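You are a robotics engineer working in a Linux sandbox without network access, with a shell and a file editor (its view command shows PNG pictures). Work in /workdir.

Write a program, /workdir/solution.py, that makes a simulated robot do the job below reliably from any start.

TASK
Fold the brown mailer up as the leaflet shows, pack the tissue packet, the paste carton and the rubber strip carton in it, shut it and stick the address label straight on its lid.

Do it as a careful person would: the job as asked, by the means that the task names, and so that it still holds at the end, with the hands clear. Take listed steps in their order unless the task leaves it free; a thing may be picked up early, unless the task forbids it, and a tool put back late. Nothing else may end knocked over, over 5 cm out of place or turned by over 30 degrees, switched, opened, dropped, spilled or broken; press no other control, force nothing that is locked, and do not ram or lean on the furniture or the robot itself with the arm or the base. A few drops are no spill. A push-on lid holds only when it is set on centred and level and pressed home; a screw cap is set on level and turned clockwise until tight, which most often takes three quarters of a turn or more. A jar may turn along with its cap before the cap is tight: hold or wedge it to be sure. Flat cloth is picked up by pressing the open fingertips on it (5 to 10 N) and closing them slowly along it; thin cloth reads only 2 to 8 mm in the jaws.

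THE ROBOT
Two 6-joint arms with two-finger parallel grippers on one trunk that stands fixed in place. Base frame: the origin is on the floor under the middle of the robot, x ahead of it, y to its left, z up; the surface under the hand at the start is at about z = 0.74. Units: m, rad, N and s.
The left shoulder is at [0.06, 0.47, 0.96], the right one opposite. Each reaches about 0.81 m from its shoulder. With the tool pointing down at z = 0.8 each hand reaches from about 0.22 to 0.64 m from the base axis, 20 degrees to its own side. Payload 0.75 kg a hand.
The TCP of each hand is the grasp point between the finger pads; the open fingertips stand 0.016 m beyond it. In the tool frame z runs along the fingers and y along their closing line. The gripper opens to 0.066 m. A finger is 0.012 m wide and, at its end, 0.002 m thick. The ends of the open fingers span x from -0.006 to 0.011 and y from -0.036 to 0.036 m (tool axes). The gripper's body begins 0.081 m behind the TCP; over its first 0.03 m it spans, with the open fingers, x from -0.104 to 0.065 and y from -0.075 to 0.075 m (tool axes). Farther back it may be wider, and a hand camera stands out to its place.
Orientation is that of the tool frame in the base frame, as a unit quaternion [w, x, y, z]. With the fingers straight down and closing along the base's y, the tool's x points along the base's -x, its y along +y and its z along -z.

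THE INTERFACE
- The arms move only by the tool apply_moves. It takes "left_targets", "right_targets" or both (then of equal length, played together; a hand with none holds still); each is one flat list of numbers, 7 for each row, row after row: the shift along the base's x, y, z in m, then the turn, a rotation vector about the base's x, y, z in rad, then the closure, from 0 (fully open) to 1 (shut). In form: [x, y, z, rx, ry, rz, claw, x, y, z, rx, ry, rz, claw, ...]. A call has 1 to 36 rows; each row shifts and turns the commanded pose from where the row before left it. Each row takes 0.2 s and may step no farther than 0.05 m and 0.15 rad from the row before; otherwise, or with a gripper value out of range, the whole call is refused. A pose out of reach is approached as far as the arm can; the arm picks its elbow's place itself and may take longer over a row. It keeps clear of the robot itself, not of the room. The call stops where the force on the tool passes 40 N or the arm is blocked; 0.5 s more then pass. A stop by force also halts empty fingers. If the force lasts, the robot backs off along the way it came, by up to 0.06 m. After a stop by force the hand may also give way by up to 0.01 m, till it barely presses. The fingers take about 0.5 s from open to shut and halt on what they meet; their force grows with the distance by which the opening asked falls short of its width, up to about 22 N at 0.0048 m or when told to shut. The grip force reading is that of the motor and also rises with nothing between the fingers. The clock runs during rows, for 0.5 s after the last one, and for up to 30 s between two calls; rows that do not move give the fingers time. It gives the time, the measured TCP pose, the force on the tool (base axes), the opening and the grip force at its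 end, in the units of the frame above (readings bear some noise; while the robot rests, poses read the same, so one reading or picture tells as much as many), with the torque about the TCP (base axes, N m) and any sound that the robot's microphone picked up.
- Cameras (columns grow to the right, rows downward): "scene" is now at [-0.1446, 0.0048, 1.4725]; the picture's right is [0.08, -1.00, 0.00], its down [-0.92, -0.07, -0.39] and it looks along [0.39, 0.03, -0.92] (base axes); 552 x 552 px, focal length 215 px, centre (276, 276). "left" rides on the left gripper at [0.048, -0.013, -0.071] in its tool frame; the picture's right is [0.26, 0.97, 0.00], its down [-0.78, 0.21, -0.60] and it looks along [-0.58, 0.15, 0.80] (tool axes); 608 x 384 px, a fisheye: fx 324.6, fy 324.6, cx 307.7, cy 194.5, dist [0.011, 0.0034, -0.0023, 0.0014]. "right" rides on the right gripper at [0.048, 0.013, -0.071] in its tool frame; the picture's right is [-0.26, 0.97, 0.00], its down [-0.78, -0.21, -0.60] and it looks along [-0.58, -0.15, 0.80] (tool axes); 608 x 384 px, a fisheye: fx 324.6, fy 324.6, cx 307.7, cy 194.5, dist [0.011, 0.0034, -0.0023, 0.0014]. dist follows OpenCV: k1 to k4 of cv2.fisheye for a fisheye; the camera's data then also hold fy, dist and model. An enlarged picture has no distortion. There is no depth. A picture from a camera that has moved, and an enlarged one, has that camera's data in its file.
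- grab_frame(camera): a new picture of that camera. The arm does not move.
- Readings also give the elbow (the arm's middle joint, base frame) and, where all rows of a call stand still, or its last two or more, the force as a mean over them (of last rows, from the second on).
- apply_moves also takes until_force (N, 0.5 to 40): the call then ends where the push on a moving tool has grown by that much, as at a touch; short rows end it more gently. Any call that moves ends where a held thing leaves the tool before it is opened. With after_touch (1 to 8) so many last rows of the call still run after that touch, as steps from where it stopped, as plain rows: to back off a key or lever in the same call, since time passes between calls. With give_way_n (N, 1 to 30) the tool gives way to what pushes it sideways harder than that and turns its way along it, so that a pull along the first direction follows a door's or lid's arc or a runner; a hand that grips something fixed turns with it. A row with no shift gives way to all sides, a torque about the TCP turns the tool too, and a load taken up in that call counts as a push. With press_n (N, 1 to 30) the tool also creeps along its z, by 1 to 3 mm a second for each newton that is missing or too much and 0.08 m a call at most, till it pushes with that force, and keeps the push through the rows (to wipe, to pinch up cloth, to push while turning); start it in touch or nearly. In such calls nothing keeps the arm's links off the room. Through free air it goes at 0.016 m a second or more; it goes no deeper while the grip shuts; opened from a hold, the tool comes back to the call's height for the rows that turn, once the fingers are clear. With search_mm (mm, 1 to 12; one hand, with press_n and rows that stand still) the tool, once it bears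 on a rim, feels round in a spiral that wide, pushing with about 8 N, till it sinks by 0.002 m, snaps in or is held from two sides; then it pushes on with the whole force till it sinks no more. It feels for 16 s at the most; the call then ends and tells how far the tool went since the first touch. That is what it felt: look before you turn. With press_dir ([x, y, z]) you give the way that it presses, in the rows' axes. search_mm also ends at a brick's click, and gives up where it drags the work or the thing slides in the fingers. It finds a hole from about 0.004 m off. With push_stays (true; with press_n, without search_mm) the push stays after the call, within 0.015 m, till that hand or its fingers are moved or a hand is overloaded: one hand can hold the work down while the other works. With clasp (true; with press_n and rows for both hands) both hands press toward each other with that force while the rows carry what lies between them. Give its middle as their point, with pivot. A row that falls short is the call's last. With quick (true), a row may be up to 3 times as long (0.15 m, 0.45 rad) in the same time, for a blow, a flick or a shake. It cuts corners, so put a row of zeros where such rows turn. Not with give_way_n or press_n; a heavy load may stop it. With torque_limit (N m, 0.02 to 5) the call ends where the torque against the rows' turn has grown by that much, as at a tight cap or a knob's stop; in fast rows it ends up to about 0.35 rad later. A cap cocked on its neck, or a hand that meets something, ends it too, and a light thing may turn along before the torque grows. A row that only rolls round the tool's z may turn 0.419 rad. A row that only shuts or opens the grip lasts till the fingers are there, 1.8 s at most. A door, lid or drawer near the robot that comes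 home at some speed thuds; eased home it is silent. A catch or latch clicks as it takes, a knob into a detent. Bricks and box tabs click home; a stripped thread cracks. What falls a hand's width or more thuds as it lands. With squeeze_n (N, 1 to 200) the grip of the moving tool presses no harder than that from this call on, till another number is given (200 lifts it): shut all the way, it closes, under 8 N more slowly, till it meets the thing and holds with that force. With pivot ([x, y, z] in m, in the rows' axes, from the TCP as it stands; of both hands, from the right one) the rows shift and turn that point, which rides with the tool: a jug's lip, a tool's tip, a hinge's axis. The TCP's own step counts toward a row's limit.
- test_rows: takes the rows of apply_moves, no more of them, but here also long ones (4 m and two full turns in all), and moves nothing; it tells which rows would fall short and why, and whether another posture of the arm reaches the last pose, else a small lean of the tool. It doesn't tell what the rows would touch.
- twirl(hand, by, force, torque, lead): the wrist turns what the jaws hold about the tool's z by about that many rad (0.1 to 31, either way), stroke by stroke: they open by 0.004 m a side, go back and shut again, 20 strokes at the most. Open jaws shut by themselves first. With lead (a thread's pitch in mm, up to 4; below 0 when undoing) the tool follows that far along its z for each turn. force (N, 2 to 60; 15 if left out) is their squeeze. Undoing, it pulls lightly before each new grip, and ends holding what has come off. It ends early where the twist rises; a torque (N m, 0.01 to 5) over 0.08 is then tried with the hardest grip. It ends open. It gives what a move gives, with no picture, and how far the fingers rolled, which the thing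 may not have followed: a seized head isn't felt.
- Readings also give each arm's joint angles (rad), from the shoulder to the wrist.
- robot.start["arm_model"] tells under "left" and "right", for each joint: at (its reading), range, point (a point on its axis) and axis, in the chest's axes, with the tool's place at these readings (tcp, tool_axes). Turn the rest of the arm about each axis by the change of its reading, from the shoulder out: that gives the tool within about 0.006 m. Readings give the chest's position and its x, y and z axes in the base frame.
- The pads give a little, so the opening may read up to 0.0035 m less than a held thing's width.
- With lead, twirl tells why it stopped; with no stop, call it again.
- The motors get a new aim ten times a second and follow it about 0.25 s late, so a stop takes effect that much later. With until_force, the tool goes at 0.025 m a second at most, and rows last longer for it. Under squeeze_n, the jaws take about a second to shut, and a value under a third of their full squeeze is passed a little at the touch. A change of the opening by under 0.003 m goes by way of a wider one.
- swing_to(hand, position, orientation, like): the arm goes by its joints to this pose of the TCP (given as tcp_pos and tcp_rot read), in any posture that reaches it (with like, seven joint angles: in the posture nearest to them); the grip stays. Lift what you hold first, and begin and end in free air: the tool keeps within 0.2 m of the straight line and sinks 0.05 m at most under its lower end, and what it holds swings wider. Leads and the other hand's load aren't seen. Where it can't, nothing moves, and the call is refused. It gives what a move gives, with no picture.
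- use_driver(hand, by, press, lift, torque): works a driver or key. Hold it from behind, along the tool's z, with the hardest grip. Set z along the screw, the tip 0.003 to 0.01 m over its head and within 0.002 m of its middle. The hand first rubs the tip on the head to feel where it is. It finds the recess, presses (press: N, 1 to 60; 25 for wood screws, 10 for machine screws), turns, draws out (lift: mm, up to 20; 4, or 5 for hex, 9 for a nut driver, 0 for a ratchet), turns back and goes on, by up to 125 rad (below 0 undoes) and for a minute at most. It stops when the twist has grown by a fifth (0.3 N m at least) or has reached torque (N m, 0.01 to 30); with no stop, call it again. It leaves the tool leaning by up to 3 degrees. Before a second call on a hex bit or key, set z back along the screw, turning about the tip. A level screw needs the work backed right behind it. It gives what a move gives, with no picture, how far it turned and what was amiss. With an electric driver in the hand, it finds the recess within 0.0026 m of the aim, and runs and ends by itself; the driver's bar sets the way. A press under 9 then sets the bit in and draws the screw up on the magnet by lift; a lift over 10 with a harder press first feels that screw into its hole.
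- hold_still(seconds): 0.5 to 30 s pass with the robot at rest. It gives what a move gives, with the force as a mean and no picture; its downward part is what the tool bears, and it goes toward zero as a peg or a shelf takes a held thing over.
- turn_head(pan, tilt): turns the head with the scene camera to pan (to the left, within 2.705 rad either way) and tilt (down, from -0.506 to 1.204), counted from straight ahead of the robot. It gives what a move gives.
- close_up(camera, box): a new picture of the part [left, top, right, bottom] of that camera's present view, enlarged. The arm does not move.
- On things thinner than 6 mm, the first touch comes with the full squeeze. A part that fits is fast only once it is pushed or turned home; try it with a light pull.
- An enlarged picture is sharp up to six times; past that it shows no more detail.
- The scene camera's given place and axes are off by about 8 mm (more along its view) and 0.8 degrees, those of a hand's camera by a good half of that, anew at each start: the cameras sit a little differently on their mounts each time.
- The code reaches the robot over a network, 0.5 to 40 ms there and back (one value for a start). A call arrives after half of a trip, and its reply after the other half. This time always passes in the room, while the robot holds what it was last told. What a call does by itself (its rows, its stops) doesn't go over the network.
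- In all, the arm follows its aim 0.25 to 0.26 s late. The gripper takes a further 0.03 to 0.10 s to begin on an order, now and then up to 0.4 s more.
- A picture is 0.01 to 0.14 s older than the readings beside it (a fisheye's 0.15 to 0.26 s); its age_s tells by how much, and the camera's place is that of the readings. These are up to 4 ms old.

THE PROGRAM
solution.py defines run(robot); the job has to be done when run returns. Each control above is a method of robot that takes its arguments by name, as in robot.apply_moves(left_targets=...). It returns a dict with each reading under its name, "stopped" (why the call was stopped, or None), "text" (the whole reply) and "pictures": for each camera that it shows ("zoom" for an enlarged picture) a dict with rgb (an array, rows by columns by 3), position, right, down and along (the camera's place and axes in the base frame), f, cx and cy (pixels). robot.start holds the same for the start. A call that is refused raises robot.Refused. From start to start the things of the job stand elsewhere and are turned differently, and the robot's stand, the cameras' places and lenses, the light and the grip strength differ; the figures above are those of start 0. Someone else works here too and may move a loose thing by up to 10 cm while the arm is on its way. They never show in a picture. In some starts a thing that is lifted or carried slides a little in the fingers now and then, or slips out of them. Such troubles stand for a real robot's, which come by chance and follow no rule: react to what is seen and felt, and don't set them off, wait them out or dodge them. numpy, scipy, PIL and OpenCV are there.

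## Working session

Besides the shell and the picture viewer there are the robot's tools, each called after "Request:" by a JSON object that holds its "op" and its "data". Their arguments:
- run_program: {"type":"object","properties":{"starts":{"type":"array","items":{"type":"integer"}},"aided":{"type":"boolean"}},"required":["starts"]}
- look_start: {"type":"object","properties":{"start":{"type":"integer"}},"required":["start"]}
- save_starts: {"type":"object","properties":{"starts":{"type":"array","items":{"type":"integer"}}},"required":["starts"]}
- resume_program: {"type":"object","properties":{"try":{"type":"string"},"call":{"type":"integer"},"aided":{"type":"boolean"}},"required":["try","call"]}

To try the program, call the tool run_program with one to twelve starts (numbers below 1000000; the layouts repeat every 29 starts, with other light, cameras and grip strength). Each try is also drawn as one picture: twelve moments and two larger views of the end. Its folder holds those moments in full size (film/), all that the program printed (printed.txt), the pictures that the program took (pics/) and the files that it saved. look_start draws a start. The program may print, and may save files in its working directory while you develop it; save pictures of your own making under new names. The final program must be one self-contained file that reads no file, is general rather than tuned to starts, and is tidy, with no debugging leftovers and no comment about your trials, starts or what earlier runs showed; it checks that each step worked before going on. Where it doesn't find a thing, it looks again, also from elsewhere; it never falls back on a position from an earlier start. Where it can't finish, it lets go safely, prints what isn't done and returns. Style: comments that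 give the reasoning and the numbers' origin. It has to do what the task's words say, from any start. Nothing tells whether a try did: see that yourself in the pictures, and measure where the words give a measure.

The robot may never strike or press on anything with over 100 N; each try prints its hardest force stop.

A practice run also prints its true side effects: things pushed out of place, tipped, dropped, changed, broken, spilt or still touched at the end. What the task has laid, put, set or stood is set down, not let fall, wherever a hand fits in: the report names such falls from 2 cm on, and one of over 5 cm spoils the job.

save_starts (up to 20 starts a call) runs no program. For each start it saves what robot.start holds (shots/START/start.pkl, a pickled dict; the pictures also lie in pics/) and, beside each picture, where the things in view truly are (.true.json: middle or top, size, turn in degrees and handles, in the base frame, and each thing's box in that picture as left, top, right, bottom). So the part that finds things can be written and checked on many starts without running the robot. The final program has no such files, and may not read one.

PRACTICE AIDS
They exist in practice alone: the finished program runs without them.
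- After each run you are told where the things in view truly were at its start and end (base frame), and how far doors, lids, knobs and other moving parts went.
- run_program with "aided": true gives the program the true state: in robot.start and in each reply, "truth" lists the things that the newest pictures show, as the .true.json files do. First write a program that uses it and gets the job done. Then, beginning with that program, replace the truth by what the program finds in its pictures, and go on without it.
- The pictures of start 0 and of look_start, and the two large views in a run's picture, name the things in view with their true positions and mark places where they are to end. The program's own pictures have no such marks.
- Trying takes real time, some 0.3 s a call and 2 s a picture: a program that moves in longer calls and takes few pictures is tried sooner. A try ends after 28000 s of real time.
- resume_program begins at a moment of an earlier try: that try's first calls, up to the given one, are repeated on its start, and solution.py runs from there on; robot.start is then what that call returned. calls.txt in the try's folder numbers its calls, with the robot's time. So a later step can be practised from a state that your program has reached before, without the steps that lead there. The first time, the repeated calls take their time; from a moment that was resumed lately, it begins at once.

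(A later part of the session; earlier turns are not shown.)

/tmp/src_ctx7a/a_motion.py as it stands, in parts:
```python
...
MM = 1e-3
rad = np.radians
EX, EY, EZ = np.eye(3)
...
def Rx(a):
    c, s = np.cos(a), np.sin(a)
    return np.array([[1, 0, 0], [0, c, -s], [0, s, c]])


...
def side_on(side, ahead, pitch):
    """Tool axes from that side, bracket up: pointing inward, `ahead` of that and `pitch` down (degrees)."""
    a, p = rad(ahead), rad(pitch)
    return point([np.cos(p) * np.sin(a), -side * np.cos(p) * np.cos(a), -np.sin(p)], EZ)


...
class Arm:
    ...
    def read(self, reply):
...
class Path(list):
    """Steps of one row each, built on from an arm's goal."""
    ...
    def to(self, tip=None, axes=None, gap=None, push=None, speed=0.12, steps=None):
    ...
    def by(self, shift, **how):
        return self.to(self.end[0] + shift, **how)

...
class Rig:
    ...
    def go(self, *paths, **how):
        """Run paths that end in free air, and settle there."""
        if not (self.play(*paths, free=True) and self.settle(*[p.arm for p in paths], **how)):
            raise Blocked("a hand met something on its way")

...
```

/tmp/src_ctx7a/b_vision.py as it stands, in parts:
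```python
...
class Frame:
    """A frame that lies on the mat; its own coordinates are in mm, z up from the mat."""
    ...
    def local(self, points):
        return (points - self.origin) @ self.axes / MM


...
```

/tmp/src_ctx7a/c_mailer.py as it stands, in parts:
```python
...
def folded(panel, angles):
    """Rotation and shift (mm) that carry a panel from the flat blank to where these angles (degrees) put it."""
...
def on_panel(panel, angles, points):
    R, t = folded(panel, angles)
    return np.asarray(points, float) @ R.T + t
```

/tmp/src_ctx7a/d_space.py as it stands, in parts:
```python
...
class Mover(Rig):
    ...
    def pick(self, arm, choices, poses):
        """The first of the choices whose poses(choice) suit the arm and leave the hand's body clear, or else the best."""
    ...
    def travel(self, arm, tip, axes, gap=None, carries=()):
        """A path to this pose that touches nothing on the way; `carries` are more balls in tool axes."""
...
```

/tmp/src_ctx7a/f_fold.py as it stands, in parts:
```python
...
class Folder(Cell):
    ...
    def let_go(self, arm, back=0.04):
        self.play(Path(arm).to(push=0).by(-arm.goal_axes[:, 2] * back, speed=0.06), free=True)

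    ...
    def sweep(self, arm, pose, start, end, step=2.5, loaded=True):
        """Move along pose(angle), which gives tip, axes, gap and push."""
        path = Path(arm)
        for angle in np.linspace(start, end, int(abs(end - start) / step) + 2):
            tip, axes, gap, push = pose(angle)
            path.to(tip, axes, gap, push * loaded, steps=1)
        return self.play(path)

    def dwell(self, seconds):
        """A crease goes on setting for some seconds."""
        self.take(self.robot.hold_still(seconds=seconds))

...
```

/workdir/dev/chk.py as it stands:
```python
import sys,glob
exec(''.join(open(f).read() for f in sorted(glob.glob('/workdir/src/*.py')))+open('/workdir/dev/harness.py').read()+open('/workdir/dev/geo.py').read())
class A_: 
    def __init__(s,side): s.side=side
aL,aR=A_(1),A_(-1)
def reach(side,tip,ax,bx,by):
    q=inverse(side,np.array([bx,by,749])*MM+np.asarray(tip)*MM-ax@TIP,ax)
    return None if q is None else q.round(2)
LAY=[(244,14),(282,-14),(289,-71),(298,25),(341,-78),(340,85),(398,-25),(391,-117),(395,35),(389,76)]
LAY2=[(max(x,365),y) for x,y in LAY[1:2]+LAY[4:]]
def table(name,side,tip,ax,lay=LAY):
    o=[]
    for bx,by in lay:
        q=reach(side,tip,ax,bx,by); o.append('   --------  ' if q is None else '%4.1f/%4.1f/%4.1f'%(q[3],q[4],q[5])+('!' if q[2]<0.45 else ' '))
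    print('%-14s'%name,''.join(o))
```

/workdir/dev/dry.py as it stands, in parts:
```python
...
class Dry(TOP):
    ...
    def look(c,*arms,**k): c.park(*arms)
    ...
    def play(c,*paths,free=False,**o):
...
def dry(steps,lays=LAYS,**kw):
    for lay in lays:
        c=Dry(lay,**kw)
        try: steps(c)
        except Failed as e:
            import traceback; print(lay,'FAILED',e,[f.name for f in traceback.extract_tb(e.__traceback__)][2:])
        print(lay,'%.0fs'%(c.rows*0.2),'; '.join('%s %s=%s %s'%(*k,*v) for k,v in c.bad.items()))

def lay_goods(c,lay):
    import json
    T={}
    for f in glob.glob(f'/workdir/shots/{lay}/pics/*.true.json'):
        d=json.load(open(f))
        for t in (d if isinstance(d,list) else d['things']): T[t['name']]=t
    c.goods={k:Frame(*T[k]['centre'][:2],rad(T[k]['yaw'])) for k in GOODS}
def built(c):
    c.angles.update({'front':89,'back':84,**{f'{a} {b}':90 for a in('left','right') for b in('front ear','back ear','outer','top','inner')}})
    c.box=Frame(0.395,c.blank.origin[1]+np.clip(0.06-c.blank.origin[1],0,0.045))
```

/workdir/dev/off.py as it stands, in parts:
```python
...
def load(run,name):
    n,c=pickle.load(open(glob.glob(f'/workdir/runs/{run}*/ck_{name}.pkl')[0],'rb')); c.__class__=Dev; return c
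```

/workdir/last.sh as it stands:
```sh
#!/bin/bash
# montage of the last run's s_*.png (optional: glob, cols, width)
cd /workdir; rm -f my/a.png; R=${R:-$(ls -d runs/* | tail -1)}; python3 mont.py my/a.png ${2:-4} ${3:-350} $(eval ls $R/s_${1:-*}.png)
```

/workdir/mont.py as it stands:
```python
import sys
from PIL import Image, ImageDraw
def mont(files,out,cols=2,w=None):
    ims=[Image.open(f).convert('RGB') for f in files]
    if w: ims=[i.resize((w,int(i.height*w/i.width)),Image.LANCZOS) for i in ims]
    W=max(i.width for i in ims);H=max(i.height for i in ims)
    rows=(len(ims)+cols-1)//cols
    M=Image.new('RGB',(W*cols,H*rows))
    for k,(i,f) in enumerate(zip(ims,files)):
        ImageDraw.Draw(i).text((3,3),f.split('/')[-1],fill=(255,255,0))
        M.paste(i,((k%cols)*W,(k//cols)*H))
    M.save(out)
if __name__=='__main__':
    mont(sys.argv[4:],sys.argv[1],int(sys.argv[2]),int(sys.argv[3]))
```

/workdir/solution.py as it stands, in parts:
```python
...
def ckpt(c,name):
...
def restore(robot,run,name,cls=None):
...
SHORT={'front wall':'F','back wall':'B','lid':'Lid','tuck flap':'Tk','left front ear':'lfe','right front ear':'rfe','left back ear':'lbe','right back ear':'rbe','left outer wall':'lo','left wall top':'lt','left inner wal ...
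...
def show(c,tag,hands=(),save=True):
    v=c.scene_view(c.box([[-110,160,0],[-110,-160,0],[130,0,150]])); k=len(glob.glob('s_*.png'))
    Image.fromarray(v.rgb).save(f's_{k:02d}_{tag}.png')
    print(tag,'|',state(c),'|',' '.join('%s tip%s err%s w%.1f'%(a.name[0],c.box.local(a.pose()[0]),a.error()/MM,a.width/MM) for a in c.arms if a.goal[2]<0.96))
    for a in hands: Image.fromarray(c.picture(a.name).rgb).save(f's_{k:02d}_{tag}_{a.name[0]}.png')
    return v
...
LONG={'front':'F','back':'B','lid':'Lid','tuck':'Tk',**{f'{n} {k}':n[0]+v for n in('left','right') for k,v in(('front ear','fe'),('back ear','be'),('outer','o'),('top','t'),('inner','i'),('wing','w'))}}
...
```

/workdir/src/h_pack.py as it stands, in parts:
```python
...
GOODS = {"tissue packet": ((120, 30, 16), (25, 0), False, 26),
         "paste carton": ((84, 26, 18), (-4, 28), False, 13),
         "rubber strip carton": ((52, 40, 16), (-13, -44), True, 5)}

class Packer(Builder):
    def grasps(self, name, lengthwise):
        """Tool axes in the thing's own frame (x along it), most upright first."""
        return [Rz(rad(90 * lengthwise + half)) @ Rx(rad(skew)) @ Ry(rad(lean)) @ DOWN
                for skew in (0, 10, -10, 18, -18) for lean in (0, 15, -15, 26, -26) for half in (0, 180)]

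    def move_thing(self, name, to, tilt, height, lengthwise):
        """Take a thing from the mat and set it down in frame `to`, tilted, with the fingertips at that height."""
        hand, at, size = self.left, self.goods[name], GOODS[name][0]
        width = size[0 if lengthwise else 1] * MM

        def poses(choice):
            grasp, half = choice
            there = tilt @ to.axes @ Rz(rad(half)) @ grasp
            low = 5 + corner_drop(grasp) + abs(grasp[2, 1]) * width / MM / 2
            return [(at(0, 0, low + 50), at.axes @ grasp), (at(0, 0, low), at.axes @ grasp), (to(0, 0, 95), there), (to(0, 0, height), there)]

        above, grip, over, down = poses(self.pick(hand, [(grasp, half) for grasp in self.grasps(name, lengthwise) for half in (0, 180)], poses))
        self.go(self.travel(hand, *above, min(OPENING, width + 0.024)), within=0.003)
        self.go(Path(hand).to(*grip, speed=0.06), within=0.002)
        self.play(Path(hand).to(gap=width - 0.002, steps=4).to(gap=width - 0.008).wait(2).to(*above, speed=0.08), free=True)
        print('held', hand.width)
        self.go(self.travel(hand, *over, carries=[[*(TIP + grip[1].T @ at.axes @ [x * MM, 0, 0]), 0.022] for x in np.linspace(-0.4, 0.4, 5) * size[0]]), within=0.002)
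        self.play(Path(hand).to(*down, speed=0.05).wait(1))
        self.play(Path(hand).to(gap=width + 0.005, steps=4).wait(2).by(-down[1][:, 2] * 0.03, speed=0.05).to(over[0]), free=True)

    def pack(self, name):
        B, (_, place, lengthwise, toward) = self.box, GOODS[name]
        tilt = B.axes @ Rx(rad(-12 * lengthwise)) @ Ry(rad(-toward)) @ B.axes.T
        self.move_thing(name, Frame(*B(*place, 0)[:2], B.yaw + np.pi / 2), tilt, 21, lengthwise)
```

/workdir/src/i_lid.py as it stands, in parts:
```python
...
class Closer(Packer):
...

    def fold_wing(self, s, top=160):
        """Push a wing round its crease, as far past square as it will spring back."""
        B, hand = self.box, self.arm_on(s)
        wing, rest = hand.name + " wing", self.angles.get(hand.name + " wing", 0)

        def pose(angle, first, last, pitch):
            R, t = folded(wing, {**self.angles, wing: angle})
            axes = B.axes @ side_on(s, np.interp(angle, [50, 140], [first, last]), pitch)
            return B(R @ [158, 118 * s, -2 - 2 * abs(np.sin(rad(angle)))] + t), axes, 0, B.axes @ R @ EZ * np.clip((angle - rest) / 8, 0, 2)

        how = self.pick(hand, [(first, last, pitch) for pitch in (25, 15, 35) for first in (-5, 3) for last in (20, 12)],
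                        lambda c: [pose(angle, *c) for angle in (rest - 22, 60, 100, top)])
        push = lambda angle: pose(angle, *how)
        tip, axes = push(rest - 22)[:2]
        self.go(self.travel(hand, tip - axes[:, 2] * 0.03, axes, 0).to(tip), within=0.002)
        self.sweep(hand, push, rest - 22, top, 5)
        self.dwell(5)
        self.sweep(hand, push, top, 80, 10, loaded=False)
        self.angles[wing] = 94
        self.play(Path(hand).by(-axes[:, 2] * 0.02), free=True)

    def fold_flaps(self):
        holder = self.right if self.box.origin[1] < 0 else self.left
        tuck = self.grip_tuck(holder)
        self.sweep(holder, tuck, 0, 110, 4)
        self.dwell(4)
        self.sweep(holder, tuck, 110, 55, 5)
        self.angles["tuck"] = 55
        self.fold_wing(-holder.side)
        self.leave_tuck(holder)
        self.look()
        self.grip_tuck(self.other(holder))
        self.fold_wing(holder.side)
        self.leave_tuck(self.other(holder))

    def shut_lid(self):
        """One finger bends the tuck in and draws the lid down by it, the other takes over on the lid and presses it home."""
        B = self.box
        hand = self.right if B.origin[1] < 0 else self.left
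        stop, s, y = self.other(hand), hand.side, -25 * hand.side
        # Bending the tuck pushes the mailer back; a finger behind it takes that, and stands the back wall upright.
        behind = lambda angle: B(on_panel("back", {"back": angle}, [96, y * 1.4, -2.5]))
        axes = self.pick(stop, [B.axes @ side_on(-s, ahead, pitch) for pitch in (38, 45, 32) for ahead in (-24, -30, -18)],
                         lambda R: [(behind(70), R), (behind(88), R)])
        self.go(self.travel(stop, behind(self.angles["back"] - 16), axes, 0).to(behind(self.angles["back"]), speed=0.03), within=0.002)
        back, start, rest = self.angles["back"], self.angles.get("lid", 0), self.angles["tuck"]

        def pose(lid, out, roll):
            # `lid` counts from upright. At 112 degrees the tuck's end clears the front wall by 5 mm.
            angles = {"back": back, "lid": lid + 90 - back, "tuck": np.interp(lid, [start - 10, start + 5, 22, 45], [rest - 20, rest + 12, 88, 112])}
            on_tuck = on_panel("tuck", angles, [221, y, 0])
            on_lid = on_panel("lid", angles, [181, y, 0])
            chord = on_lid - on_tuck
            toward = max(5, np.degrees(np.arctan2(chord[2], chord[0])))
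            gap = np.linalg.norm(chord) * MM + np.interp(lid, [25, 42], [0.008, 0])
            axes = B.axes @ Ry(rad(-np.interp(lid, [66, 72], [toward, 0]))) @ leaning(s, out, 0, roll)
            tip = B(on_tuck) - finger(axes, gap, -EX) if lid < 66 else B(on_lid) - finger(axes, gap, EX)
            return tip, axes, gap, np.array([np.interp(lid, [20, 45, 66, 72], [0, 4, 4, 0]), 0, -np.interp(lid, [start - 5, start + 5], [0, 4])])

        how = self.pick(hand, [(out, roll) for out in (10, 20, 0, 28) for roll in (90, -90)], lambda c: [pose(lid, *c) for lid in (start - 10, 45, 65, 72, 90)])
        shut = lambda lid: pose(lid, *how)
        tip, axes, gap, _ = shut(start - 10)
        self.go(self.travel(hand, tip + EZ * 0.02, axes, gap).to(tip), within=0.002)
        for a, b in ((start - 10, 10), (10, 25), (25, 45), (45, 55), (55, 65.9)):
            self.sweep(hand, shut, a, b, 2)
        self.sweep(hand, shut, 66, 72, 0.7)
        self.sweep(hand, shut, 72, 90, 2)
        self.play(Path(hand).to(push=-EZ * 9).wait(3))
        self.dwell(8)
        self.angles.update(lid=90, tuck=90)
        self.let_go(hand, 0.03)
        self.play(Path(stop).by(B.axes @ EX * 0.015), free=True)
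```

```bash
cd /workdir && cat dev/harness.py dev/dry.py dev/e1.py dev/e6.py /tmp/p9.py; cat build.sh
```

```text
"""Dev only: call counting, checkpoints for resume_program, truth printing."""
import pickle, glob, os, time
from PIL import Image
np.set_printoptions(precision=1, suppress=True, linewidth=200)
class Counted:
    def __init__(s, robot, n=0):
        s._r=robot; s.n=n; s.start=robot.start; s.Refused=robot.Refused; s.truth={}; s.t=0; s.strict=True; s.note(robot.start)
    def note(s,r):
        for t in r.get('truth',[]) or []: s.truth[t['name']]=dict(t,n=s.n)
        s.t=r.get('t',s.t)
    def __getattr__(s,k):
        f=getattr(s._r,k)
        def g(**kw):
            r=f(**kw); s.n+=1; s.note(r)
            if r.get('stopped'):
                print('   STOP call',s.n,r['stopped'][:110])
                if s.strict: raise SystemExit
            for l in r.get('text','').split('\n'):
                if 'sound' in l.lower() or 'click' in l.lower(): print('   SOUND',s.n,l[:150])
            if k=='apply_moves' and ('short' in r['text'] or 'reach' in r['text']): print('   TEXT',s.n,[l for l in r['text'].split('\n') if 'short' in l or 'reach' in l][0][:200])
            return r
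        return g
def ckpt(c,name):
    c.take(c.robot.hold_still(seconds=0.5))
    rb=c.robot; c.robot=None
    pickle.dump((rb.n,{k:(v if not isinstance(v,(Arm,tuple)) or k=='head' else None) for k,v in c.__dict__.items() if k not in('left','right','arms')},c.left.__dict__,c.right.__dict__),open(f'ck_{name}.pkl','wb')) if False else None
    import io
    class P(pickle.Pickler):
        def reducer_override(s,o):
            if isinstance(o,type) and globals().get(o.__name__) is o and o.__module__==Arm.__module__: return eval,("__import__('builtins')._G[%r]"%o.__name__,)
            return NotImplemented
    with open(f'ck_{name}.pkl','wb') as f: P(f).dump((rb.n,c))
    c.robot=rb; print(f'CKPT {name} call {rb.n} t={rb.t}')
def restore(robot,run,name,cls=None):
    import builtins; builtins._G=globals()
    n,c=pickle.load(open(glob.glob(f'/workdir/runs/{run}*/ck_{name}.pkl')[0],'rb'))
    if cls: c.__class__=cls
    if not hasattr(c,'angles'): c.angles={}
    c.robot=Counted(robot,n); c.take(robot.start)
    for a in c.arms:
        if not hasattr(a,'push'): a.push=np.zeros(3); a.loaded_q=a.goal_q.copy()
    return c
SHORT={'front wall':'F','back wall':'B','lid':'Lid','tuck flap':'Tk','left front ear':'lfe','right front ear':'rfe','left back ear':'lbe','right back ear':'rbe','left outer wall':'lo','left wall top':'lt','left inner wall':'li','right outer wall':'ro','right wall top':'rt','right inner wall':'ri','left lid wing':'lw','right lid wing':'rw'}
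SEEN={}
def state(c):
    T=c.robot.truth; out=[]
    for k,v in SHORT.items():
        t=T.get('brown mailer '+k)
        if t and t['n']>=c.robot.n-1 and abs(t['now']-SEEN.get(k,0))>1.5: SEEN[k]=t['now']; out.append(f"{v}={t['now']:.0f}")
    m=T.get('brown mailer')
    if m: out.append('box%s yaw%.0f tilt%s'%(c.blank.local(np.array(m['centre'])).round(1),m['yaw']+90,m['tilt']))
    return ' '.join(out)
def show(c,tag,hands=(),save=True):
    v=c.scene_view(c.box([[-110,160,0],[-110,-160,0],[130,0,150]])); k=len(glob.glob('s_*.png'))
    Image.fromarray(v.rgb).save(f's_{k:02d}_{tag}.png')
    print(tag,'|',state(c),'|',' '.join('%s tip%s err%s w%.1f'%(a.name[0],c.box.local(a.pose()[0]),a.error()/MM,a.width/MM) for a in c.arms if a.goal[2]<0.96))
    for a in hands: Image.fromarray(c.picture(a.name).rgb).save(f's_{k:02d}_{tag}_{a.name[0]}.png')
    return v
def sync_truth(c):
    c.picture('scene'); m=c.robot.truth['brown mailer']; c.box=Frame(*(np.array(m['centre'][:2])+c.truth_off),rad(m['yaw']+90))
def lean(a,out,ahead=0,roll=0):
    return Rx(rad(-out*a.side))@Ry(rad(ahead))@Rz(rad(roll*a.side))@DOWN
def ang(c,k):
    t=c.robot.truth.get('brown mailer '+{v:n for n,v in SHORT.items()}[k])
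    return t['now'] if t and t['n']>=c.robot.n-1 else np.nan
def Fest(a): return a.felt()
def zoom(c,a,p,tag,half=32):
    v=View(c.robot.grab_frame(camera=a.name)['pictures'][a.name]) if not hasattr(c,'_hv') else c._hv
    c._hv=v; v.place,v.axes=camera_pose(a,a.q+a.offset); at=np.clip(v.project(np.asarray(p)),half,v.size-half)
    z=c.picture(a.name,[*(at-half),*(at+half)]); Image.fromarray(z.rgb).save(f"s_{len(glob.glob('s_*.png')):02d}_{tag}.png")
def tsync(c):
    c.picture('scene'); m=c.robot.truth['brown mailer']
    if not hasattr(c,'truth_off'): c.truth_off=np.array([0.003,-0.005])
    c.box=Frame(*(np.array(m['centre'][:2])+c.truth_off),rad(m['yaw']+90)); return c.box

LONG={'front':'F','back':'B','lid':'Lid','tuck':'Tk',**{f'{n} {k}':n[0]+v for n in('left','right') for k,v in(('front ear','fe'),('back ear','be'),('outer','o'),('top','t'),('inner','i'),('wing','w'))}}
TOP=[globals()[k] for k in('Job','Closer','Packer','Builder','Folder') if k in globals()][0]
class Dev(TOP):
    leaflet=None; clicks=0
    def look(c,*arms,tag='look'):
        c.park(*arms); c.picture('scene'); m=c.robot.truth['brown mailer']
        if not hasattr(c,'truth_off'): c.truth_off=c.blank.origin[:2]-np.array(getattr(c,'truth0',[0.341,-0.026]))
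        c.box=Frame(*(np.array(m['centre'][:2])+c.truth_off),rad(m['yaw']+90))
        if not hasattr(c,'angles'): c.angles={}
        for k,v in LONG.items():
            t=c.robot.truth.get('brown mailer '+{v:n for n,v in SHORT.items()}[v])
            if t: c.angles[k]=t['now']
        if np.isfinite(backang(c)): c.angles['back']=backang(c)
        print(tag,' '.join('%s=%.0f'%(LONG[k],v) for k,v in c.angles.items() if abs(v)>0.6),state(c).split('box')[-1])
        c.goods={}
        for k in GOODS:
            t=c.robot.truth.get(k)
            if t: c.goods[k]=Frame(*(np.array(t['centre'][:2])+c.truth_off),rad(t['yaw']))
        if m['tilt']>5: raise SystemExit
    def play(c,*p,**k):
        r=Folder.play(c,*p,**k)
        if getattr(c,"talk",0)>bool(k.get("free")) or max(np.linalg.norm(q.arm.error()) for q in p)>0.012: print('    ',' '.join('%s %s F%s'%(q.arm.name[0],c.box.local(q.arm.pose()[0]),q.arm.felt()) for q in p),state(c))
        return r
    def route(c,arm,*k):
        cl=c.room(arm).clearance(*arm_balls(arm.side,k[1]+arm.offset,k[2]))
        if cl<-0.001: print('    END CLEARANCE',arm.name,round(cl,3))
        t0=time.process_time(); w=Folder.route(c,arm,*k)
        if len(w)>2 and getattr(c,'talk',0): print('    route',arm.name,len(w),'%.1fs'%(time.process_time()-t0))
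        return w
def begin(robot):
    c=Dev(Counted(robot)); c.calibrate()
    c.truth0=c.robot.truth['brown mailer']['centre'][:2]
    if c.truth0[0]<0.26: c.leaflet=Frame(*c.blank(360,0,0)[:2])
    elif c.truth0[0]<0.29: c.leaflet=Frame(*c.blank(295,0,0)[:2])
    print('blank',c.blank.origin/MM,c.truth0); return c
def backang(c):
    """Back wall's angle from where lid, wings or tuck are (the wall itself is often hidden from the truth list)."""
    T=c.robot.truth; m=T['brown mailer']; F=Frame(*m['centre'][:2],rad(m['yaw']+90))
    t=T.get('brown mailer back wall')
    if t and t['n']>=c.robot.n-1: return t['now']
    L=T.get('brown mailer lid',{}).get('now',0)
    for k,r in(('lid',45.7),('tuck flap',118),('right lid wing',45.5),('left lid wing',45.5)):
        t=T.get('brown mailer '+k)
        if t and t['n']>=c.robot.n-1:
            p=F.local(np.array(t['centre'])); return np.degrees(np.arctan2(p[2]-1.3,p[0]-47.5)-np.arctan2(r*np.sin(rad(L)),58+r*np.cos(rad(L))))
    return np.nan

def goods(c):
    c.picture('scene')
    for k in GOODS:
        t=c.robot.truth[k]; print('  ',k[:6],c.box.local(np.array(t['centre'])+[*c.truth_off,0]),t['yaw'],'tilt',t.get('tilt'),'' if t['n']>=c.robot.n-1 else 'stale')
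"""Dev only: kinematic dry run of the steps over layouts; reports reach, keep-out and clearance of fixed things / other hand."""
exec(open('/workdir/dev/chk.py').read())
import inspect, collections
LAYS={0:(244,14),7:(282,-14),17:(289,-71),18:(298,25),1:(341,-78),10:(340,85),13:(341,-26),2:(398,-25),14:(391,-117),23:(395,35),27:(389,76)}
class NoRobot:
    def __getattr__(s,k): return lambda **kw:None
def fake_arm(name):
    a=Arm.__new__(Arm); a.name=name; a.side=1 if name=='left' else -1; a.offset=np.zeros(6); a.gap=a.width=0.066
    a.q=inverse(a.side,np.array([0.27,0.43*a.side,0.97])-(Rx(rad(-15*a.side))@DOWN)@TIP,Rx(rad(-15*a.side))@DOWN); a.let_be(); a.mount=nominal_mount(a.side); return a
class Dry(TOP):
    def __init__(c,lay,x=None,yaw=0):
        c.robot=NoRobot(); c.left,c.right=c.arms=fake_arm('left'),fake_arm('right'); c.angles={}; c.lay=lay; c.stopped=None
        X,Y=LAYS[lay]; c.blank=Frame(X*MM,Y*MM); c.box=Frame(max(X,x or 0)*MM,Y*MM,rad(yaw)); c.bad={}; c.rows=0
        c.fixed={k:v for k,v in room(X).items() if k!='mat'}
        c.foot={0:360,7:295,17:300}.get(lay,275); c.leaflet=Frame((X+c.foot)*MM,Y*MM)
        c.fixed['leaf']=_pts(np.array([[x+0.25*z,y,z] for x in(c.foot,c.foot+60) for y in(-330,330) for z in(-9,300)],float),999)
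    def take(c,r): pass
    def settle(c,*a,**k): return True
    def look(c,*arms,**k): c.park(*arms)
    def note(c,key,val,txt=''):
        f=[x for x in inspect.stack(0) if x.function not in('note','play','go','arc','sweep','hold','let_go','<module>','park','dry','<lambda>','look')]
        key=(f[0].function+':%d'%f[0].lineno if f else '?',key)
        if key not in c.bad or val<c.bad[key][0]: c.bad[key]=(val,txt)
    def play(c,*paths,free=False,**o):
        n=max(len(p) for p in paths); c.rows+=n+5.5*(1+n//34)
        for p in paths: p.wait(n-len(p))
        for k in range(n):
            for p in paths:
                a=p.arm; tip,ax,gap,push=p[k]; q=a.joints(tip,ax,a.q)
                if q is None: c.note(a.name[0]+' REACH',-1,str(c.box.local(tip))); continue
                a.q=q; a.gap=a.width=gap; a.let_be(); a.push=push
                e=a.ease(tip,ax)
                if e<0.33: c.note(a.name[0]+' ease',round(e,2),'q'+str(q)+' x%.0f'%(min([1]+[b[0] for b in tip+(BULK-TIP)@ax.T if b[2]<0.9])/MM))
            if k%3==0 or k==n-1:
                H=[hand_at(a.side,c.blank.local(a.goal),a.goal_axes,round(a.gap/MM/6)*6) for a in c.arms]
                for p in paths:
                    h=H[p.arm is c.right]
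                    bx=box_at({LONG[m]:v for m,v in c.angles.items()}); hb=hand_at(p.arm.side,c.box.local(p.arm.goal),c.box.axes.T@p.arm.goal_axes,round(p.arm.gap/MM/6)*6)
                    for s in (near({m:v for m,v in hb.items() if m[0]!='f'},bx,4),near(h,c.fixed,6),near(h,H[p.arm is c.left],8),near({m:v for m,v in h.items() if m[0]!='f'},{'mat':MATB},6)):
                        if s: w=s.split()[0]; c.note(p.arm.name[0]+' '+w.split(':')[0],int(w.split(':')[1]))
        return True
MATB=_pts(_box((-400,400),(-600,600),(-50,0)),999)
def dry(steps,lays=LAYS,**kw):
    for lay in lays:
        c=Dry(lay,**kw)
        try: steps(c)
        except Failed as e:
            import traceback; print(lay,'FAILED',e,[f.name for f in traceback.extract_tb(e.__traceback__)][2:])
        print(lay,'%.0fs'%(c.rows*0.2),'; '.join('%s %s=%s %s'%(*k,*v) for k,v in c.bad.items()))

def lay_goods(c,lay):
    import json
    T={}
    for f in glob.glob(f'/workdir/shots/{lay}/pics/*.true.json'):
        d=json.load(open(f))
        for t in (d if isinstance(d,list) else d['things']): T[t['name']]=t
    c.goods={k:Frame(*T[k]['centre'][:2],rad(T[k]['yaw'])) for k in GOODS}
def built(c):
    c.angles.update({'front':89,'back':84,**{f'{a} {b}':90 for a in('left','right') for b in('front ear','back ear','outer','top','inner')}})
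    c.box=Frame(0.395,c.blank.origin[1]+np.clip(0.06-c.blank.origin[1],0,0.045))
def rep(c,h,tag):
    T=c.robot.truth; a=[T['brown mailer %s %s'%(h.name,k)]['now'] for k in('outer wall','wall top','inner wall')]
    print(tag,np.round(a),'tip',c.box.local(h.pose()[0]),'err',h.error()/MM,'w %.1f'%(h.width/MM),state(c),[l[:80] for l in c.text.split('\n') if not l.startswith(('left','right','chest','head','t:','truth'))])
Dev.rep=rep
def run(robot):
    c=restore(robot,'066_start14','left',Dev); c.talk=0
    c.fold_side(-1); c.look(tag='right'); show(c,'right'); ckpt(c,'right')
def run(robot):
    c=begin(robot); ckpt(c,'cal'); c.talk=1
    s,h,_=c.roles()
    for k in range(3):
        c.talk=0; c.crease_wing(); c.look(h,tag='wing'); c.talk=1
        if c.angles.get(h.name+' wing',0)>10: break
    ckpt(c,'wing')
    c.raise_back(); c.look(tag='back'); ckpt(c,'back')
    c.raise_front(); c.look(tag='walls'); show(c,'walls'); ckpt(c,'walls')
exec(open('/workdir/dev/dry.py').read())
print_=print
def steps(c):
    built(c); lay_goods(c,c.lay)
    if 'p' in sys.argv[1]:
        for k in GOODS: c.pack(k)
    if 'l' in sys.argv[1]:
        c.look(); c.fold_flaps(); c.look(); c.shut_lid(); c.look()
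dry(steps,[0,17,10,14,2],x=390)
#!/bin/bash
# ./build.sh [dev script]  -> solution.py
cd /workdir
if [ -n "$1" ]; then cat src/*.py dev/harness.py "$1" > solution.py; else cat src/*.py > solution.py; fi
python3 -m py_compile solution.py
```

```bash
cd /workdir && cat > dev/e1.py <<'EOF'
def run(robot):
    c=restore(robot,'067_start14','right',Dev); c.talk=0
    c.look(); goods(c)
    for k in GOODS:
        c.pack(k); c.look(tag=k[:5]); goods(c)
    show(c,'packed'); ckpt(c,'packed')
    c.talk=1
    c.fold_flaps(); c.look(tag='flaps'); show(c,'flaps'); ckpt(c,'flaps')
EOF
./build.sh dev/e1.py
```

```text
(no output)
```

Request:
{"op": "resume_program", "data": {"try": "067_start14", "call": 221, "aided": true}}

```text
start 14: the program ran to its end; ended at 877 s after 80 calls; force stops 0; side effects: none; picture: runs/068_start14/film.png
truly, at the start (base frame, m): brown mailer middle [0.391, -0.117, 0.75], turned -90.0 degrees; tissue packet middle [0.559, 0.278, 0.757], turned 71.0 degrees; brown mailer inside top [0.395, -0.117, 0.752], turned -90.0 degrees; paste carton middle [0.428, 0.303, 0.758], turned -174.0 degrees; rubber strip carton middle [0.442, 0.24, 0.757], turned 36.0 degrees; address label middle [0.461, -0.437, 0.824], turned -90.0 degrees; brown mailer front wall middle [0.314, -0.116, 0.75], turned to 0.0 degrees (shut 90.0, open 0.0); brown mailer right front ear middle [0.315, -0.227, 0.75], turned to -0.0 degrees (shut 90.0, open 0.0); brown mailer right outer wall middle [0.39, -0.239, 0.75], turned to 0.0 degrees (shut 90.0, open 0.0); brown mailer left front ear middle [0.316, -0.006, 0.75], turned to -0.0 degrees (shut 90.0, open 0.0); brown mailer left inner wall middle [0.392, 0.069, 0.75], turned to -0.0 degrees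 (shut 90.0, open 0.0); brown mailer back wall middle [0.467, -0.117, 0.75], turned to -0.0 degrees (shut 90.0, open 0.0); packing board middle [0.463, -0.117, 0.744], turned -90.0 degrees; brown mailer right wall top middle [0.39, -0.272, 0.75], turned to -0.0 degrees (shut 90.0, open 0.0); brown mailer left wall top middle [0.392, 0.038, 0.75], turned to -0.0 degrees (shut 90.0, open 0.0); brown mailer left outer wall middle [0.391, 0.006, 0.75], turned to 0.0 degrees (shut 90.0, open 0.0)
truly, at the end (base frame, m): brown mailer middle [0.382, -0.04, 0.75], turned -90.0 degrees; tissue packet middle [0.411, -0.035, 0.76], turned 89.0 degrees; brown mailer inside top [0.386, -0.04, 0.752], turned -90.0 degrees; paste carton middle [0.378, -0.014, 0.761], turned 87.0 degrees; rubber strip carton middle [0.435, 0.235, 0.757], turned 38.0 degrees; address label middle [0.461, -0.437, 0.824], turned -90.0 degrees; label feeder middle [0.522, -0.437, 0.786], turned -90.0 degrees; brown mailer right lid wing middle [0.443, -0.143, 0.853], turned to -1.6 degrees (shut 90.0, open 0.0); brown mailer right wall top middle [0.383, -0.131, 0.808], turned to 93.0 degrees (shut 90.0, open 0.0); brown mailer right front ear middle [0.353, -0.131, 0.78], turned to 89.3 degrees (shut 90.0, open 0.0); brown mailer right outer wall middle [0.383, -0.134, 0.78], turned to 89.5 degrees (shut 90.0, open 0.0); brown mailer right inner wall middle [0.383, -0.127, 0.78], turned to 86.3 degrees (shut 90.0, open 0.0); brown mailer right back ear middle [0.413, -0.13, 0.78], turned to 89.3 degrees (shut 90.0, open 0.0); bare wing panel middle [0.439, -0.745, 0.753], turned 90.0 degrees; brown mailer tuck flap middle [0.429, -0.04, 0.916], turned to 54.3 degrees (shut 90.0, open 0.0); brown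 mailer left wall top middle [0.382, 0.05, 0.809], turned to 83.8 degrees (shut 90.0, open 0.0)
truly, parts that move: brown mailer front wall turns from 90 (shut) to 0 (open) degrees: 0 at the start, 0 to 89.3 on the way, 83.8 at the end; brown mailer right front ear turns from 90 (shut) to 0 (open) degrees: -0 at the start, -0 to 89.9 on the way, 89.3 at the end; brown mailer right outer wall turns from 90 (shut) to 0 (open) degrees: 0 at the start, -6.4 to 90.4 on the way, 89.5 at the end; brown mailer left front ear turns from 90 (shut) to 0 (open) degrees: -0 at the start, -0 to 89.3 on the way, 89.3 at the end; brown mailer left inner wall turns from 90 (shut) to 0 (open) degrees: -0 at the start, -0 to 95.4 on the way, 95.4 at the end; brown mailer back wall turns from 90 (shut) to 0 (open) degrees: -0 at the start, -0 to 84.1 on the way, 84 at the end; brown mailer right wall top turns from 90 (shut) to 0 (open) degrees: -0 at the start, -0 to 93.3 on the way, 93 at the end; brown mailer left wall top turns from 90 (shut) to 0 (open) degrees: -0 at the start, -0 to 83.8 on the way, 83.8 at the end
look rw=-2 F=88 B=84 Lid=1 Tk=1 lfe=89 lbe=89 lo=90 lt=84 li=95 rfe=89 rbe=89 ro=90 rt=93 ri=86 [-9.3 46.4  1. ] yaw-1 tilt0
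   tissue [165.9 351.9   8. ] 71.0 tilt 0 
   paste  [ 33.5 374.6   9. ] -174.0 tilt 0 
   rubber [ 48.6 311.9   8. ] 36.0 tilt 0 
held 0.0281
tissu rw=-2 F=88 B=84 Lid=1 Tk=1 lfe=89 lbe=89 lo=90 lt=84 li=95 rfe=89 rbe=89 ro=90 rt=93 ri=86 [-9.3 46.4  1. ] yaw-1 tilt0
   tissue [29.9  5.5 11. ] 88.0 tilt 0 
   paste  [ 33.5 374.6   9. ] -174.0 tilt 0 
   rubber [ 48.6 311.9   8. ] 36.0 tilt 0 
held 0.0248
paste rw=-2 F=86 B=84 Lid=-1 Tk=1 lfe=89 lbe=89 lo=90 lt=84 li=95 rfe=89 rbe=89 ro=90 rt=93 ri=86 [-12.3  47.3   1. ] yaw-1 tilt0
   tissue [28.9  5.5 11. ] 88.0 tilt 0 
   paste  [-5.4 21.9 12. ] 86.0 tilt 0 
   rubber [ 51.6 310.9   8. ] 36.0 tilt 0 
held 0.044
     l [-13.2 -40.1  81.9] F[-3.6  4.9  5.7] F=84 B=84 box[-22.5  54.1   1. ] yaw0 tilt0
rubbe rw=-2 F=84 B=84 Tk=1 lfe=89 lbe=89 lo=90 lt=84 li=95 rfe=89 rbe=89 ro=90 rt=93 ri=86 [-22.5  54.1   1. ] yaw0 tilt0
   tissue [28.  6. 11.] 89.0 tilt 0 
   paste  [-5. 27. 12.] 87.0 tilt 0 
   rubber [ 60. 298.   8.] 38.0 tilt 0 
packed | box[-22.5  54.1   1. ] yaw0 tilt0 | 
CKPT packed call 268 t=766.7
     r [ 66.1 -58.9 183. ] F[-1.2 -1.8 -2.9] box[-22.5  54.1   2. ] yaw0 tilt0
     r [ 30.2 -59.2 139.7] F[-1.6 -2.3 -3.3] Lid=5 Tk=108 box[-22.5  54.1   4. ] yaw1 tilt3
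     r [ 38.  -58.6 170.8] F[-1.8 -3.3 -0.7] Lid=-0 Tk=57 box[-23.5  54.    2. ] yaw1 tilt0
     l [ 44.2  46.  114.1] F[-5.2  9.8  3.9] lfe=89 lbe=89 lo=90 lt=84 li=95 lw=148 box[-16.5  53.2   2. ] yaw1 tilt0
     l [ 24.8  91.7 114.4] F[-2.9  4.9  1.5] Tk=55 lw=87 box[-15.4  52.2   2. ] yaw1 tilt0
look rw=-2 F=84 B=91 Tk=54 lfe=89 lbe=89 lo=90 lt=84 li=95 lw=87 rfe=89 rbe=89 ro=90 rt=93 ri=86 [-14.5  53.2   1. ] yaw1 tilt0
     l [ 14.3  62.  157. ] F[-2.   2.5  1.9] Tk=63 box[-13.4  52.3   1. ] yaw0 tilt0
     r [ 30.9 -48.2 114.4] F[ 1.1 -0.4 -1.1] box[-19.   75.1   1. ] yaw3 tilt0
     r [ 11.4 -92.7 110.8] F[0.4 0.2 0.2] box[-19.   75.1   1. ] yaw3 tilt0
flaps rw=-2 F=84 B=91 Lid=-2 Tk=54 lfe=89 lbe=89 lo=90 lt=84 li=95 lw=87 rfe=89 rbe=89 ro=90 rt=93 ri=86 [-16.   77.2   1. ] yaw0 tilt0
flaps | box[-16.   77.2   1. ] yaw0 tilt0 | 
CKPT flaps call 301 t=876.8
```

```bash
cd /workdir && python3 -c "
import json,glob
for f in glob.glob('shots/14/pics/*scene.true.json'):
    for t in json.load(open(f))['things']:
        if 'rubber' in t['name'] or 'paste' in t['name'] or 'tissue' in t['name']: print(t)
"; ls runs/068_start14 runs/068_start14/film; ./last.sh '*' 2 600; tail -42 runs/068_start14/calls.txt | cut -c1-100 | head -60
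```

```text
{'name': 'tissue packet', 'centre': [0.559, 0.278, 0.757], 'size': [0.12, 0.03, 0.016], 'yaw': 71.0, 'tilt': 0, 'foot_top_z': [0.749, 0.765], 'box': [197, 291, 225, 303]}
{'name': 'paste carton', 'centre': [0.428, 0.303, 0.758], 'size': [0.084, 0.026, 0.018], 'yaw': -174.0, 'tilt': 0, 'foot_top_z': [0.749, 0.767], 'box': [193, 311, 203, 331]}
{'name': 'rubber strip carton', 'centre': [0.442, 0.24, 0.757], 'size': [0.052, 0.04, 0.016], 'yaw': 36.0, 'tilt': 0, 'foot_top_z': [0.749, 0.765], 'box': [207, 311, 222, 326]}
runs/068_start14:
calls.txt
ck_flaps.pkl
ck_packed.pkl
film
film.png
pics
printed.txt
s_00_packed.png
s_01_flaps.png
solution.py

runs/068_start14/film:
00_523s.png
01_586s.png
02_617s.png
03_630s.png
04_669s.png
05_705s.png
06_722s.png
07_764s.png
08_765s.png
09_829s.png
10_875s.png
11_877s.png
260 748.8 s apply_moves
261 751.8 s apply_moves
262 756.2 s apply_moves
263 764.0 s apply_moves
264 765.3 s apply_moves
265 765.4 s grab_frame
266 765.4 s grab_frame
267 765.5 s close_up
268 766.7 s hold_still
269 771.7 s apply_moves
270 773.0 s apply_moves
271 776.0 s apply_moves
272 782.9 s apply_moves
273 787.5 s hold_still
274 791.2 s apply_moves
275 796.2 s apply_moves
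276 797.5 s apply_moves
277 805.3 s apply_moves
278 807.4 s apply_moves
279 813.0 s hold_still
280 816.1 s apply_moves
281 817.5 s apply_moves
282 820.4 s apply_moves
283 825.0 s apply_moves
284 828.8 s apply_moves
285 828.8 s grab_frame
286 833.4 s apply_moves
287 836.4 s apply_moves
288 841.3 s apply_moves
289 842.7 s apply_moves
290 844.0 s apply_moves
291 851.8 s apply_moves
292 853.9 s apply_moves
293 859.5 s hold_still
294 862.6 s apply_moves
295 864.0 s apply_moves
296 866.9 s apply_moves
297 871.1 s apply_moves
298 875.5 s apply_moves
299 875.5 s grab_frame
300 875.6 s close_up
301 876.8 s hold_still
```

View /workdir/my/a.png

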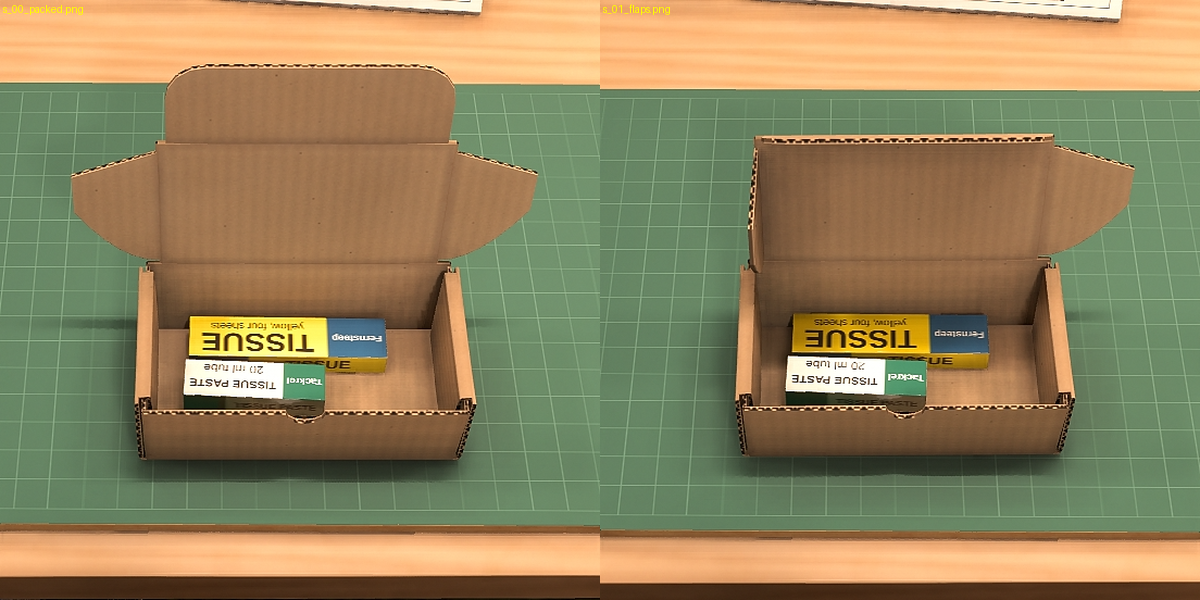

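```bash
cd /workdir
python3 - <<'EOF'
import re
p='/workdir/dev/harness.py'; s=open(p).read()
old=s[s.index("    L=T.get('brown mailer lid',{}).get('now',0)"):s.index("    return np.nan\n\ndef goods")]
new='''    A={k:T['brown mailer '+{v:n for n,v in SHORT.items()}[v]]['now'] for k,v in LONG.items() if 'brown mailer '+{v:n for n,v in SHORT.items()}[v] in T}
    for k,pn,at in(('lid','lid',151.3),('tuck flap','tuck',223.5),('right lid wing','right wing',151),('left lid wing','left wing',151)):
        t=T.get('brown mailer '+k)
        if t and t['n']>=c.robot.n-1:
            p=F.local(np.array(t['centre'])); m=on_panel(pn,{**A,'back':0},[at,0 if 'wing' not in k else 106*(1 if 'left' in k else -1),1.3])
            return np.degrees(np.arctan2(p[2]-1.3,p[0]-47.5)-np.arctan2(m[2]-1.3,m[0]-47.5))
'''
s=s.replace(old,new); open(p,'w').write(s)

p='/workdir/src/i_lid.py'; s=open(p).read()
s=s[:s.index("    def shut_lid")]+'''    def shut_lid(self):
        """One fingertip bends the tuck in and draws the lid down by it, while the other rides on the lid and presses it home."""
        B, tucker, presser = self.box, self.left, self.right
        back, start, rest = self.angles["back"], self.angles.get("lid", 0), self.angles["tuck"]

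        def bent(lid):
            # At 108 degrees the tuck's end passes 7 mm inside the front wall, which it does with the lid at 62.
            return {"back": back, "lid": lid, "tuck": np.interp(lid, [start - 4, start + 6, 30, 50, 70], [rest - 12, rest + 20, 95, 110, 106])}

        def on_tuck(lid, first, last, pitch):
            R, t = folded("tuck", bent(lid))
            along = folded("lid", bent(lid))[0] @ -EX
            axes = B.axes @ side_on(1, np.interp(lid, [10, 55], [first, last]), pitch)
            return B(R @ [231, 0, -2.5] + t), axes, 0, B.axes @ (R @ EZ + along) * np.interp(lid, [start - 2, start + 12], [0, 2.2])

        def on_lid(lid, first, last, pitch):
            R, t = folded("lid", bent(lid))
            axes = B.axes @ side_on(-1, np.interp(lid, [20, 70], [first, last]), pitch)
            return (B(R @ [150, -8, np.interp(lid, [20, 32], [-8, -2.5])] + t), axes, 0,
                    B.axes @ R @ EZ * np.interp(lid, [28, 40, 70, 85], [0, 3.5, 3.5, 7]))

        tuck = self.pick(tucker, [(first, last, pitch) for pitch in (40, 33, 47) for first in (5, 15) for last in (35, 28)],
                         lambda c: [on_tuck(lid, *c) for lid in (start, 30, 70)])
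        ride = self.pick(presser, [(first, last, pitch) for pitch in (40, 33, 47) for first in (-22, -15) for last in (0, -10)],
                         lambda c: [on_lid(lid, *c) for lid in (25, 45, 70)])
        tip, axes = on_tuck(start - 4, *tuck)[:2]
        self.go(self.travel(tucker, tip + EZ * 0.02, axes, 0).to(tip), within=0.002)
        self.sweep(tucker, lambda lid: on_tuck(lid, *tuck), start - 4, 20, 1.5)
        self.angles.update(bent(20))
        self.go(self.travel(presser, *on_lid(20, *ride)[:2], 0), within=0.002)
        for a, b in ((20, 35), (35, 50), (50, 60), (60, 70)):
            paths = Path(tucker), Path(presser)
            for lid in np.arange(a, b) + 1:
                paths[0].to(*on_tuck(lid, *tuck), steps=1)
                paths[1].to(*on_lid(lid, *ride), steps=1)
            self.play(*paths)
            self.peek()
        self.play(Path(tucker).to(push=0).by(B.axes @ [-0.03, 0.02, 0.015], speed=0.05), free=True)
        self.sweep(presser, lambda lid: on_lid(lid, *ride), 70, 180 - back, 2)
        self.peek()
        self.dwell(8)
        self.angles.update(lid=180 - back, tuck=90)
        self.let_go(presser, 0.03)
'''
s=s.replace("def fold_wing(self, s, top=160)","def fold_wing(self, s, top=168)").replace("holder = self.right if self.box.origin[1] < 0 else self.left\n        tuck","holder = self.right\n        tuck")
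open(p,'w').write(s)

p='/workdir/src/h_pack.py'; s=open(p).read()
s=s.replace('(-4, 28), False, 13)','(-4, 30), False, 13)').replace('(-13, -44), True, 5)','(-13, -41), True, 5)')
s=s.replace("for skew in (0, 10, -10, 18, -18) for","for skew in (0, 5, -5) for").replace("Rx(rad(-12 * lengthwise))","Rx(rad(-10 * lengthwise))").replace("tilt, 21, lengthwise","tilt, 21 + lengthwise, lengthwise").replace("gap=width + 0.005","gap=width + 0.004")
open(p,'w').write(s)
EOF
cat > /tmp/p9.py <<'EOF'
exec(open('/workdir/dev/dry.py').read())
Dry.peek=lambda c:None
def steps(c):
    built(c); lay_goods(c,c.lay); c.box=Frame(X*MM,Y*MM)
    if 'p' in sys.argv[1]:
        for k in GOODS: c.pack(k)
    if 'l' in sys.argv[1]:
        c.look(); c.fold_flaps(); c.look(); c.shut_lid(); c.look()
for X,Y in eval(sys.argv[2]):
    print('--',X,Y); dry(steps,eval(sys.argv[3]))
EOF
./build.sh && python3 /tmp/p9.py l "[(350,10),(370,10),(390,10)]" "[17]" | cut -c1-900; python3 - <<'EOF'
import json,glob,numpy as np
for lay in range(29):
    T={}
    for f in glob.glob(f'/workdir/shots/{lay}/pics/*.true.json'):
        for t in json.load(open(f))['things']: T[t['name']]=t
    m=np.array(T['brown mailer']['centre'][:2]); out=[]
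    for k in('tissue packet','paste carton','rubber strip carton'):
        t=T[k]; a=np.radians(t['yaw']); c=(np.array(t['centre'][:2])-m)*1000; h=(abs(np.sin(a))*t['size'][0]+abs(np.cos(a))*t['size'][1])*500
        out.append('%s(%4.0f,%3.0f) %3.0f%s'%(k[0],*c,c[1]-h,'*' if c[1]-h<255 else ' '))
    print(lay,(m*1000).round(),*out)
EOF
```

```text
-- 350 10
17 133s shut_lid:1400 l ease=0.14 q[-1.   0.4  2.  -2.4  0.1  2.5] x1000; shut_lid:1400 r rail/Lid=-8 ; shut_lid:1400 l REACH=-1 [-26.4   0.  104.3]; shut_lid:1402 l ease=0.14 q[-1.   0.4  2.  -2.8  0.1  2.9] x1000; shut_lid:1402 l REACH=-1 [-33.5   5.  109.8]; shut_lid:1403 r rail/Lid=-8 ; shut_lid:1403 r rail/rw=-9 ; steps:8 l ease=0.19 q[-1.   0.3  2.  -2.7  0.2  2.7] x1000
-- 370 10
17 133s shut_lid:1400 l ease=0.13 q[-1.   0.4  2.  -2.5  0.1  2.6] x1000; shut_lid:1400 r rail/Lid=-8 ; shut_lid:1400 l REACH=-1 [-27.6   0.   99.3]; shut_lid:1402 l ease=0.13 q[-1.   0.4  2.  -2.9  0.1  2.9] x239; shut_lid:1402 l REACH=-1 [-34.8   5.  104.7]; shut_lid:1403 r rail/Lid=-8 ; shut_lid:1403 r rail/rw=-9 ; steps:8 l ease=0.19 q[-1.   0.4  2.  -2.7  0.2  2.8] x1000
-- 390 10
17 133s shut_lid:1400 l ease=0.17 q[-0.9  0.5  1.9 -2.3  0.2  2.4] x259; shut_lid:1400 r rail/Lid=-8 ; shut_lid:1400 l rail/Tk=3 ; shut_lid:1402 l ease=0.22 q[-1.   0.5  2.  -2.8  0.2  2.8] x241; shut_lid:1402 l rail/Tk=3 ; shut_lid:1402 l REACH=-1 [-53.2  10.   73.8]; shut_lid:1403 r rail/Lid=-8 ; shut_lid:1403 r rail/rw=-9 ; steps:8 l ease=0.28 q[-0.9  0.4  2.  -2.7  0.3  2.7] x258
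0 [244.  14.] t( 221,340) 281  p( 189,228) 209* r( 124,405) 374 
1 [341. -78.] t(  95,331) 295  p( 123,195) 161* r( 219,332) 302 
2 [398. -25.] t( 239,337) 286  p( 134,365) 323  r(   5,357) 337 
3 [348.  25.] t( 105,238) 219* p(  79,363) 329  r( -26,277) 247*
4 [340. -71.] t( 200,322) 270  p( 167,216) 193* r( -22,382) 349 
5 [337. -53.] t(  18,353) 292  p(  -5,263) 249* r( 224,351) 321 
6 [385. -28.] t( 160,211) 196* p( -31,306) 263  r(   5,392) 364 
7 [282. -14.] t( 160,244) 214* p(  94,378) 340  r(  58,264) 237*
8 [386.   7.] t( 180,277) 225* p( -24,383) 343  r( -66,254) 222*
9 [398. -25.] t( 208,388) 326  p(  20,277) 235* r( -95,281) 258 
10 [340.  85.] t( 159,252) 194* p( -34,389) 372  r(  70,295) 270 
11 [383.  26.] t( 159,424) 363  p( 196,285) 241* r(   0,399) 373 
12 [398. -25.] t( 180,322) 296  p(  50,420) 377  r( 139,229) 201*
13 [341. -26.] t(  72,299) 240* p( -39,405) 375  r( 190,177) 148*
14 [ 391. -117.] t( 168,395) 333  p(  37,420) 403  r(  51,357) 326 
15 [ 386. -110.] t( 190,323) 262  p( -66,240) 226* r(  28,313) 283 
16 [383. -99.] t( 220,205) 143* p( 189,321) 280  r( -68,327) 301 
17 [289. -71.] t( 207,318) 260  p(  51,395) 374  r(  -3,278) 246*
18 [298.  25.] t(  64,409) 352  p( 188,177) 142* r( 105,185) 156*
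19 [337. -43.] t( 140,419) 392  p(  -9,308) 291  r( 195,202) 176*
20 [345.  38.] t( 197,249) 187* p( 185,367) 353  r( -37,365) 336 
21 [345. -30.] t( 139,429) 382  p(   5,403) 386  r( 195,221) 191*
22 [398. -25.] t( -54,324) 265  p( 191,392) 351  r( 201,200) 167*
23 [395.  35.] t( 125,383) 321  p( 226,160) 116* r( -85,260) 231*
24 [334.  36.] t( 182,309) 267  p( 134,401) 366  r( -26,366) 334 
25 [337. -49.] t( 148,209) 148* p(  40,405) 365  r( -41,396) 374 
26 [298. -25.] t( 181,354) 293  p(   7,414) 370  r( 212,203) 176*
27 [389.  76.] t( 215,312) 281  p( -42,273) 253* r( -34,356) 328 
28 [336.  67.] t( 204,320) 258  p( -12,287) 266  r( 131,226) 193*
```

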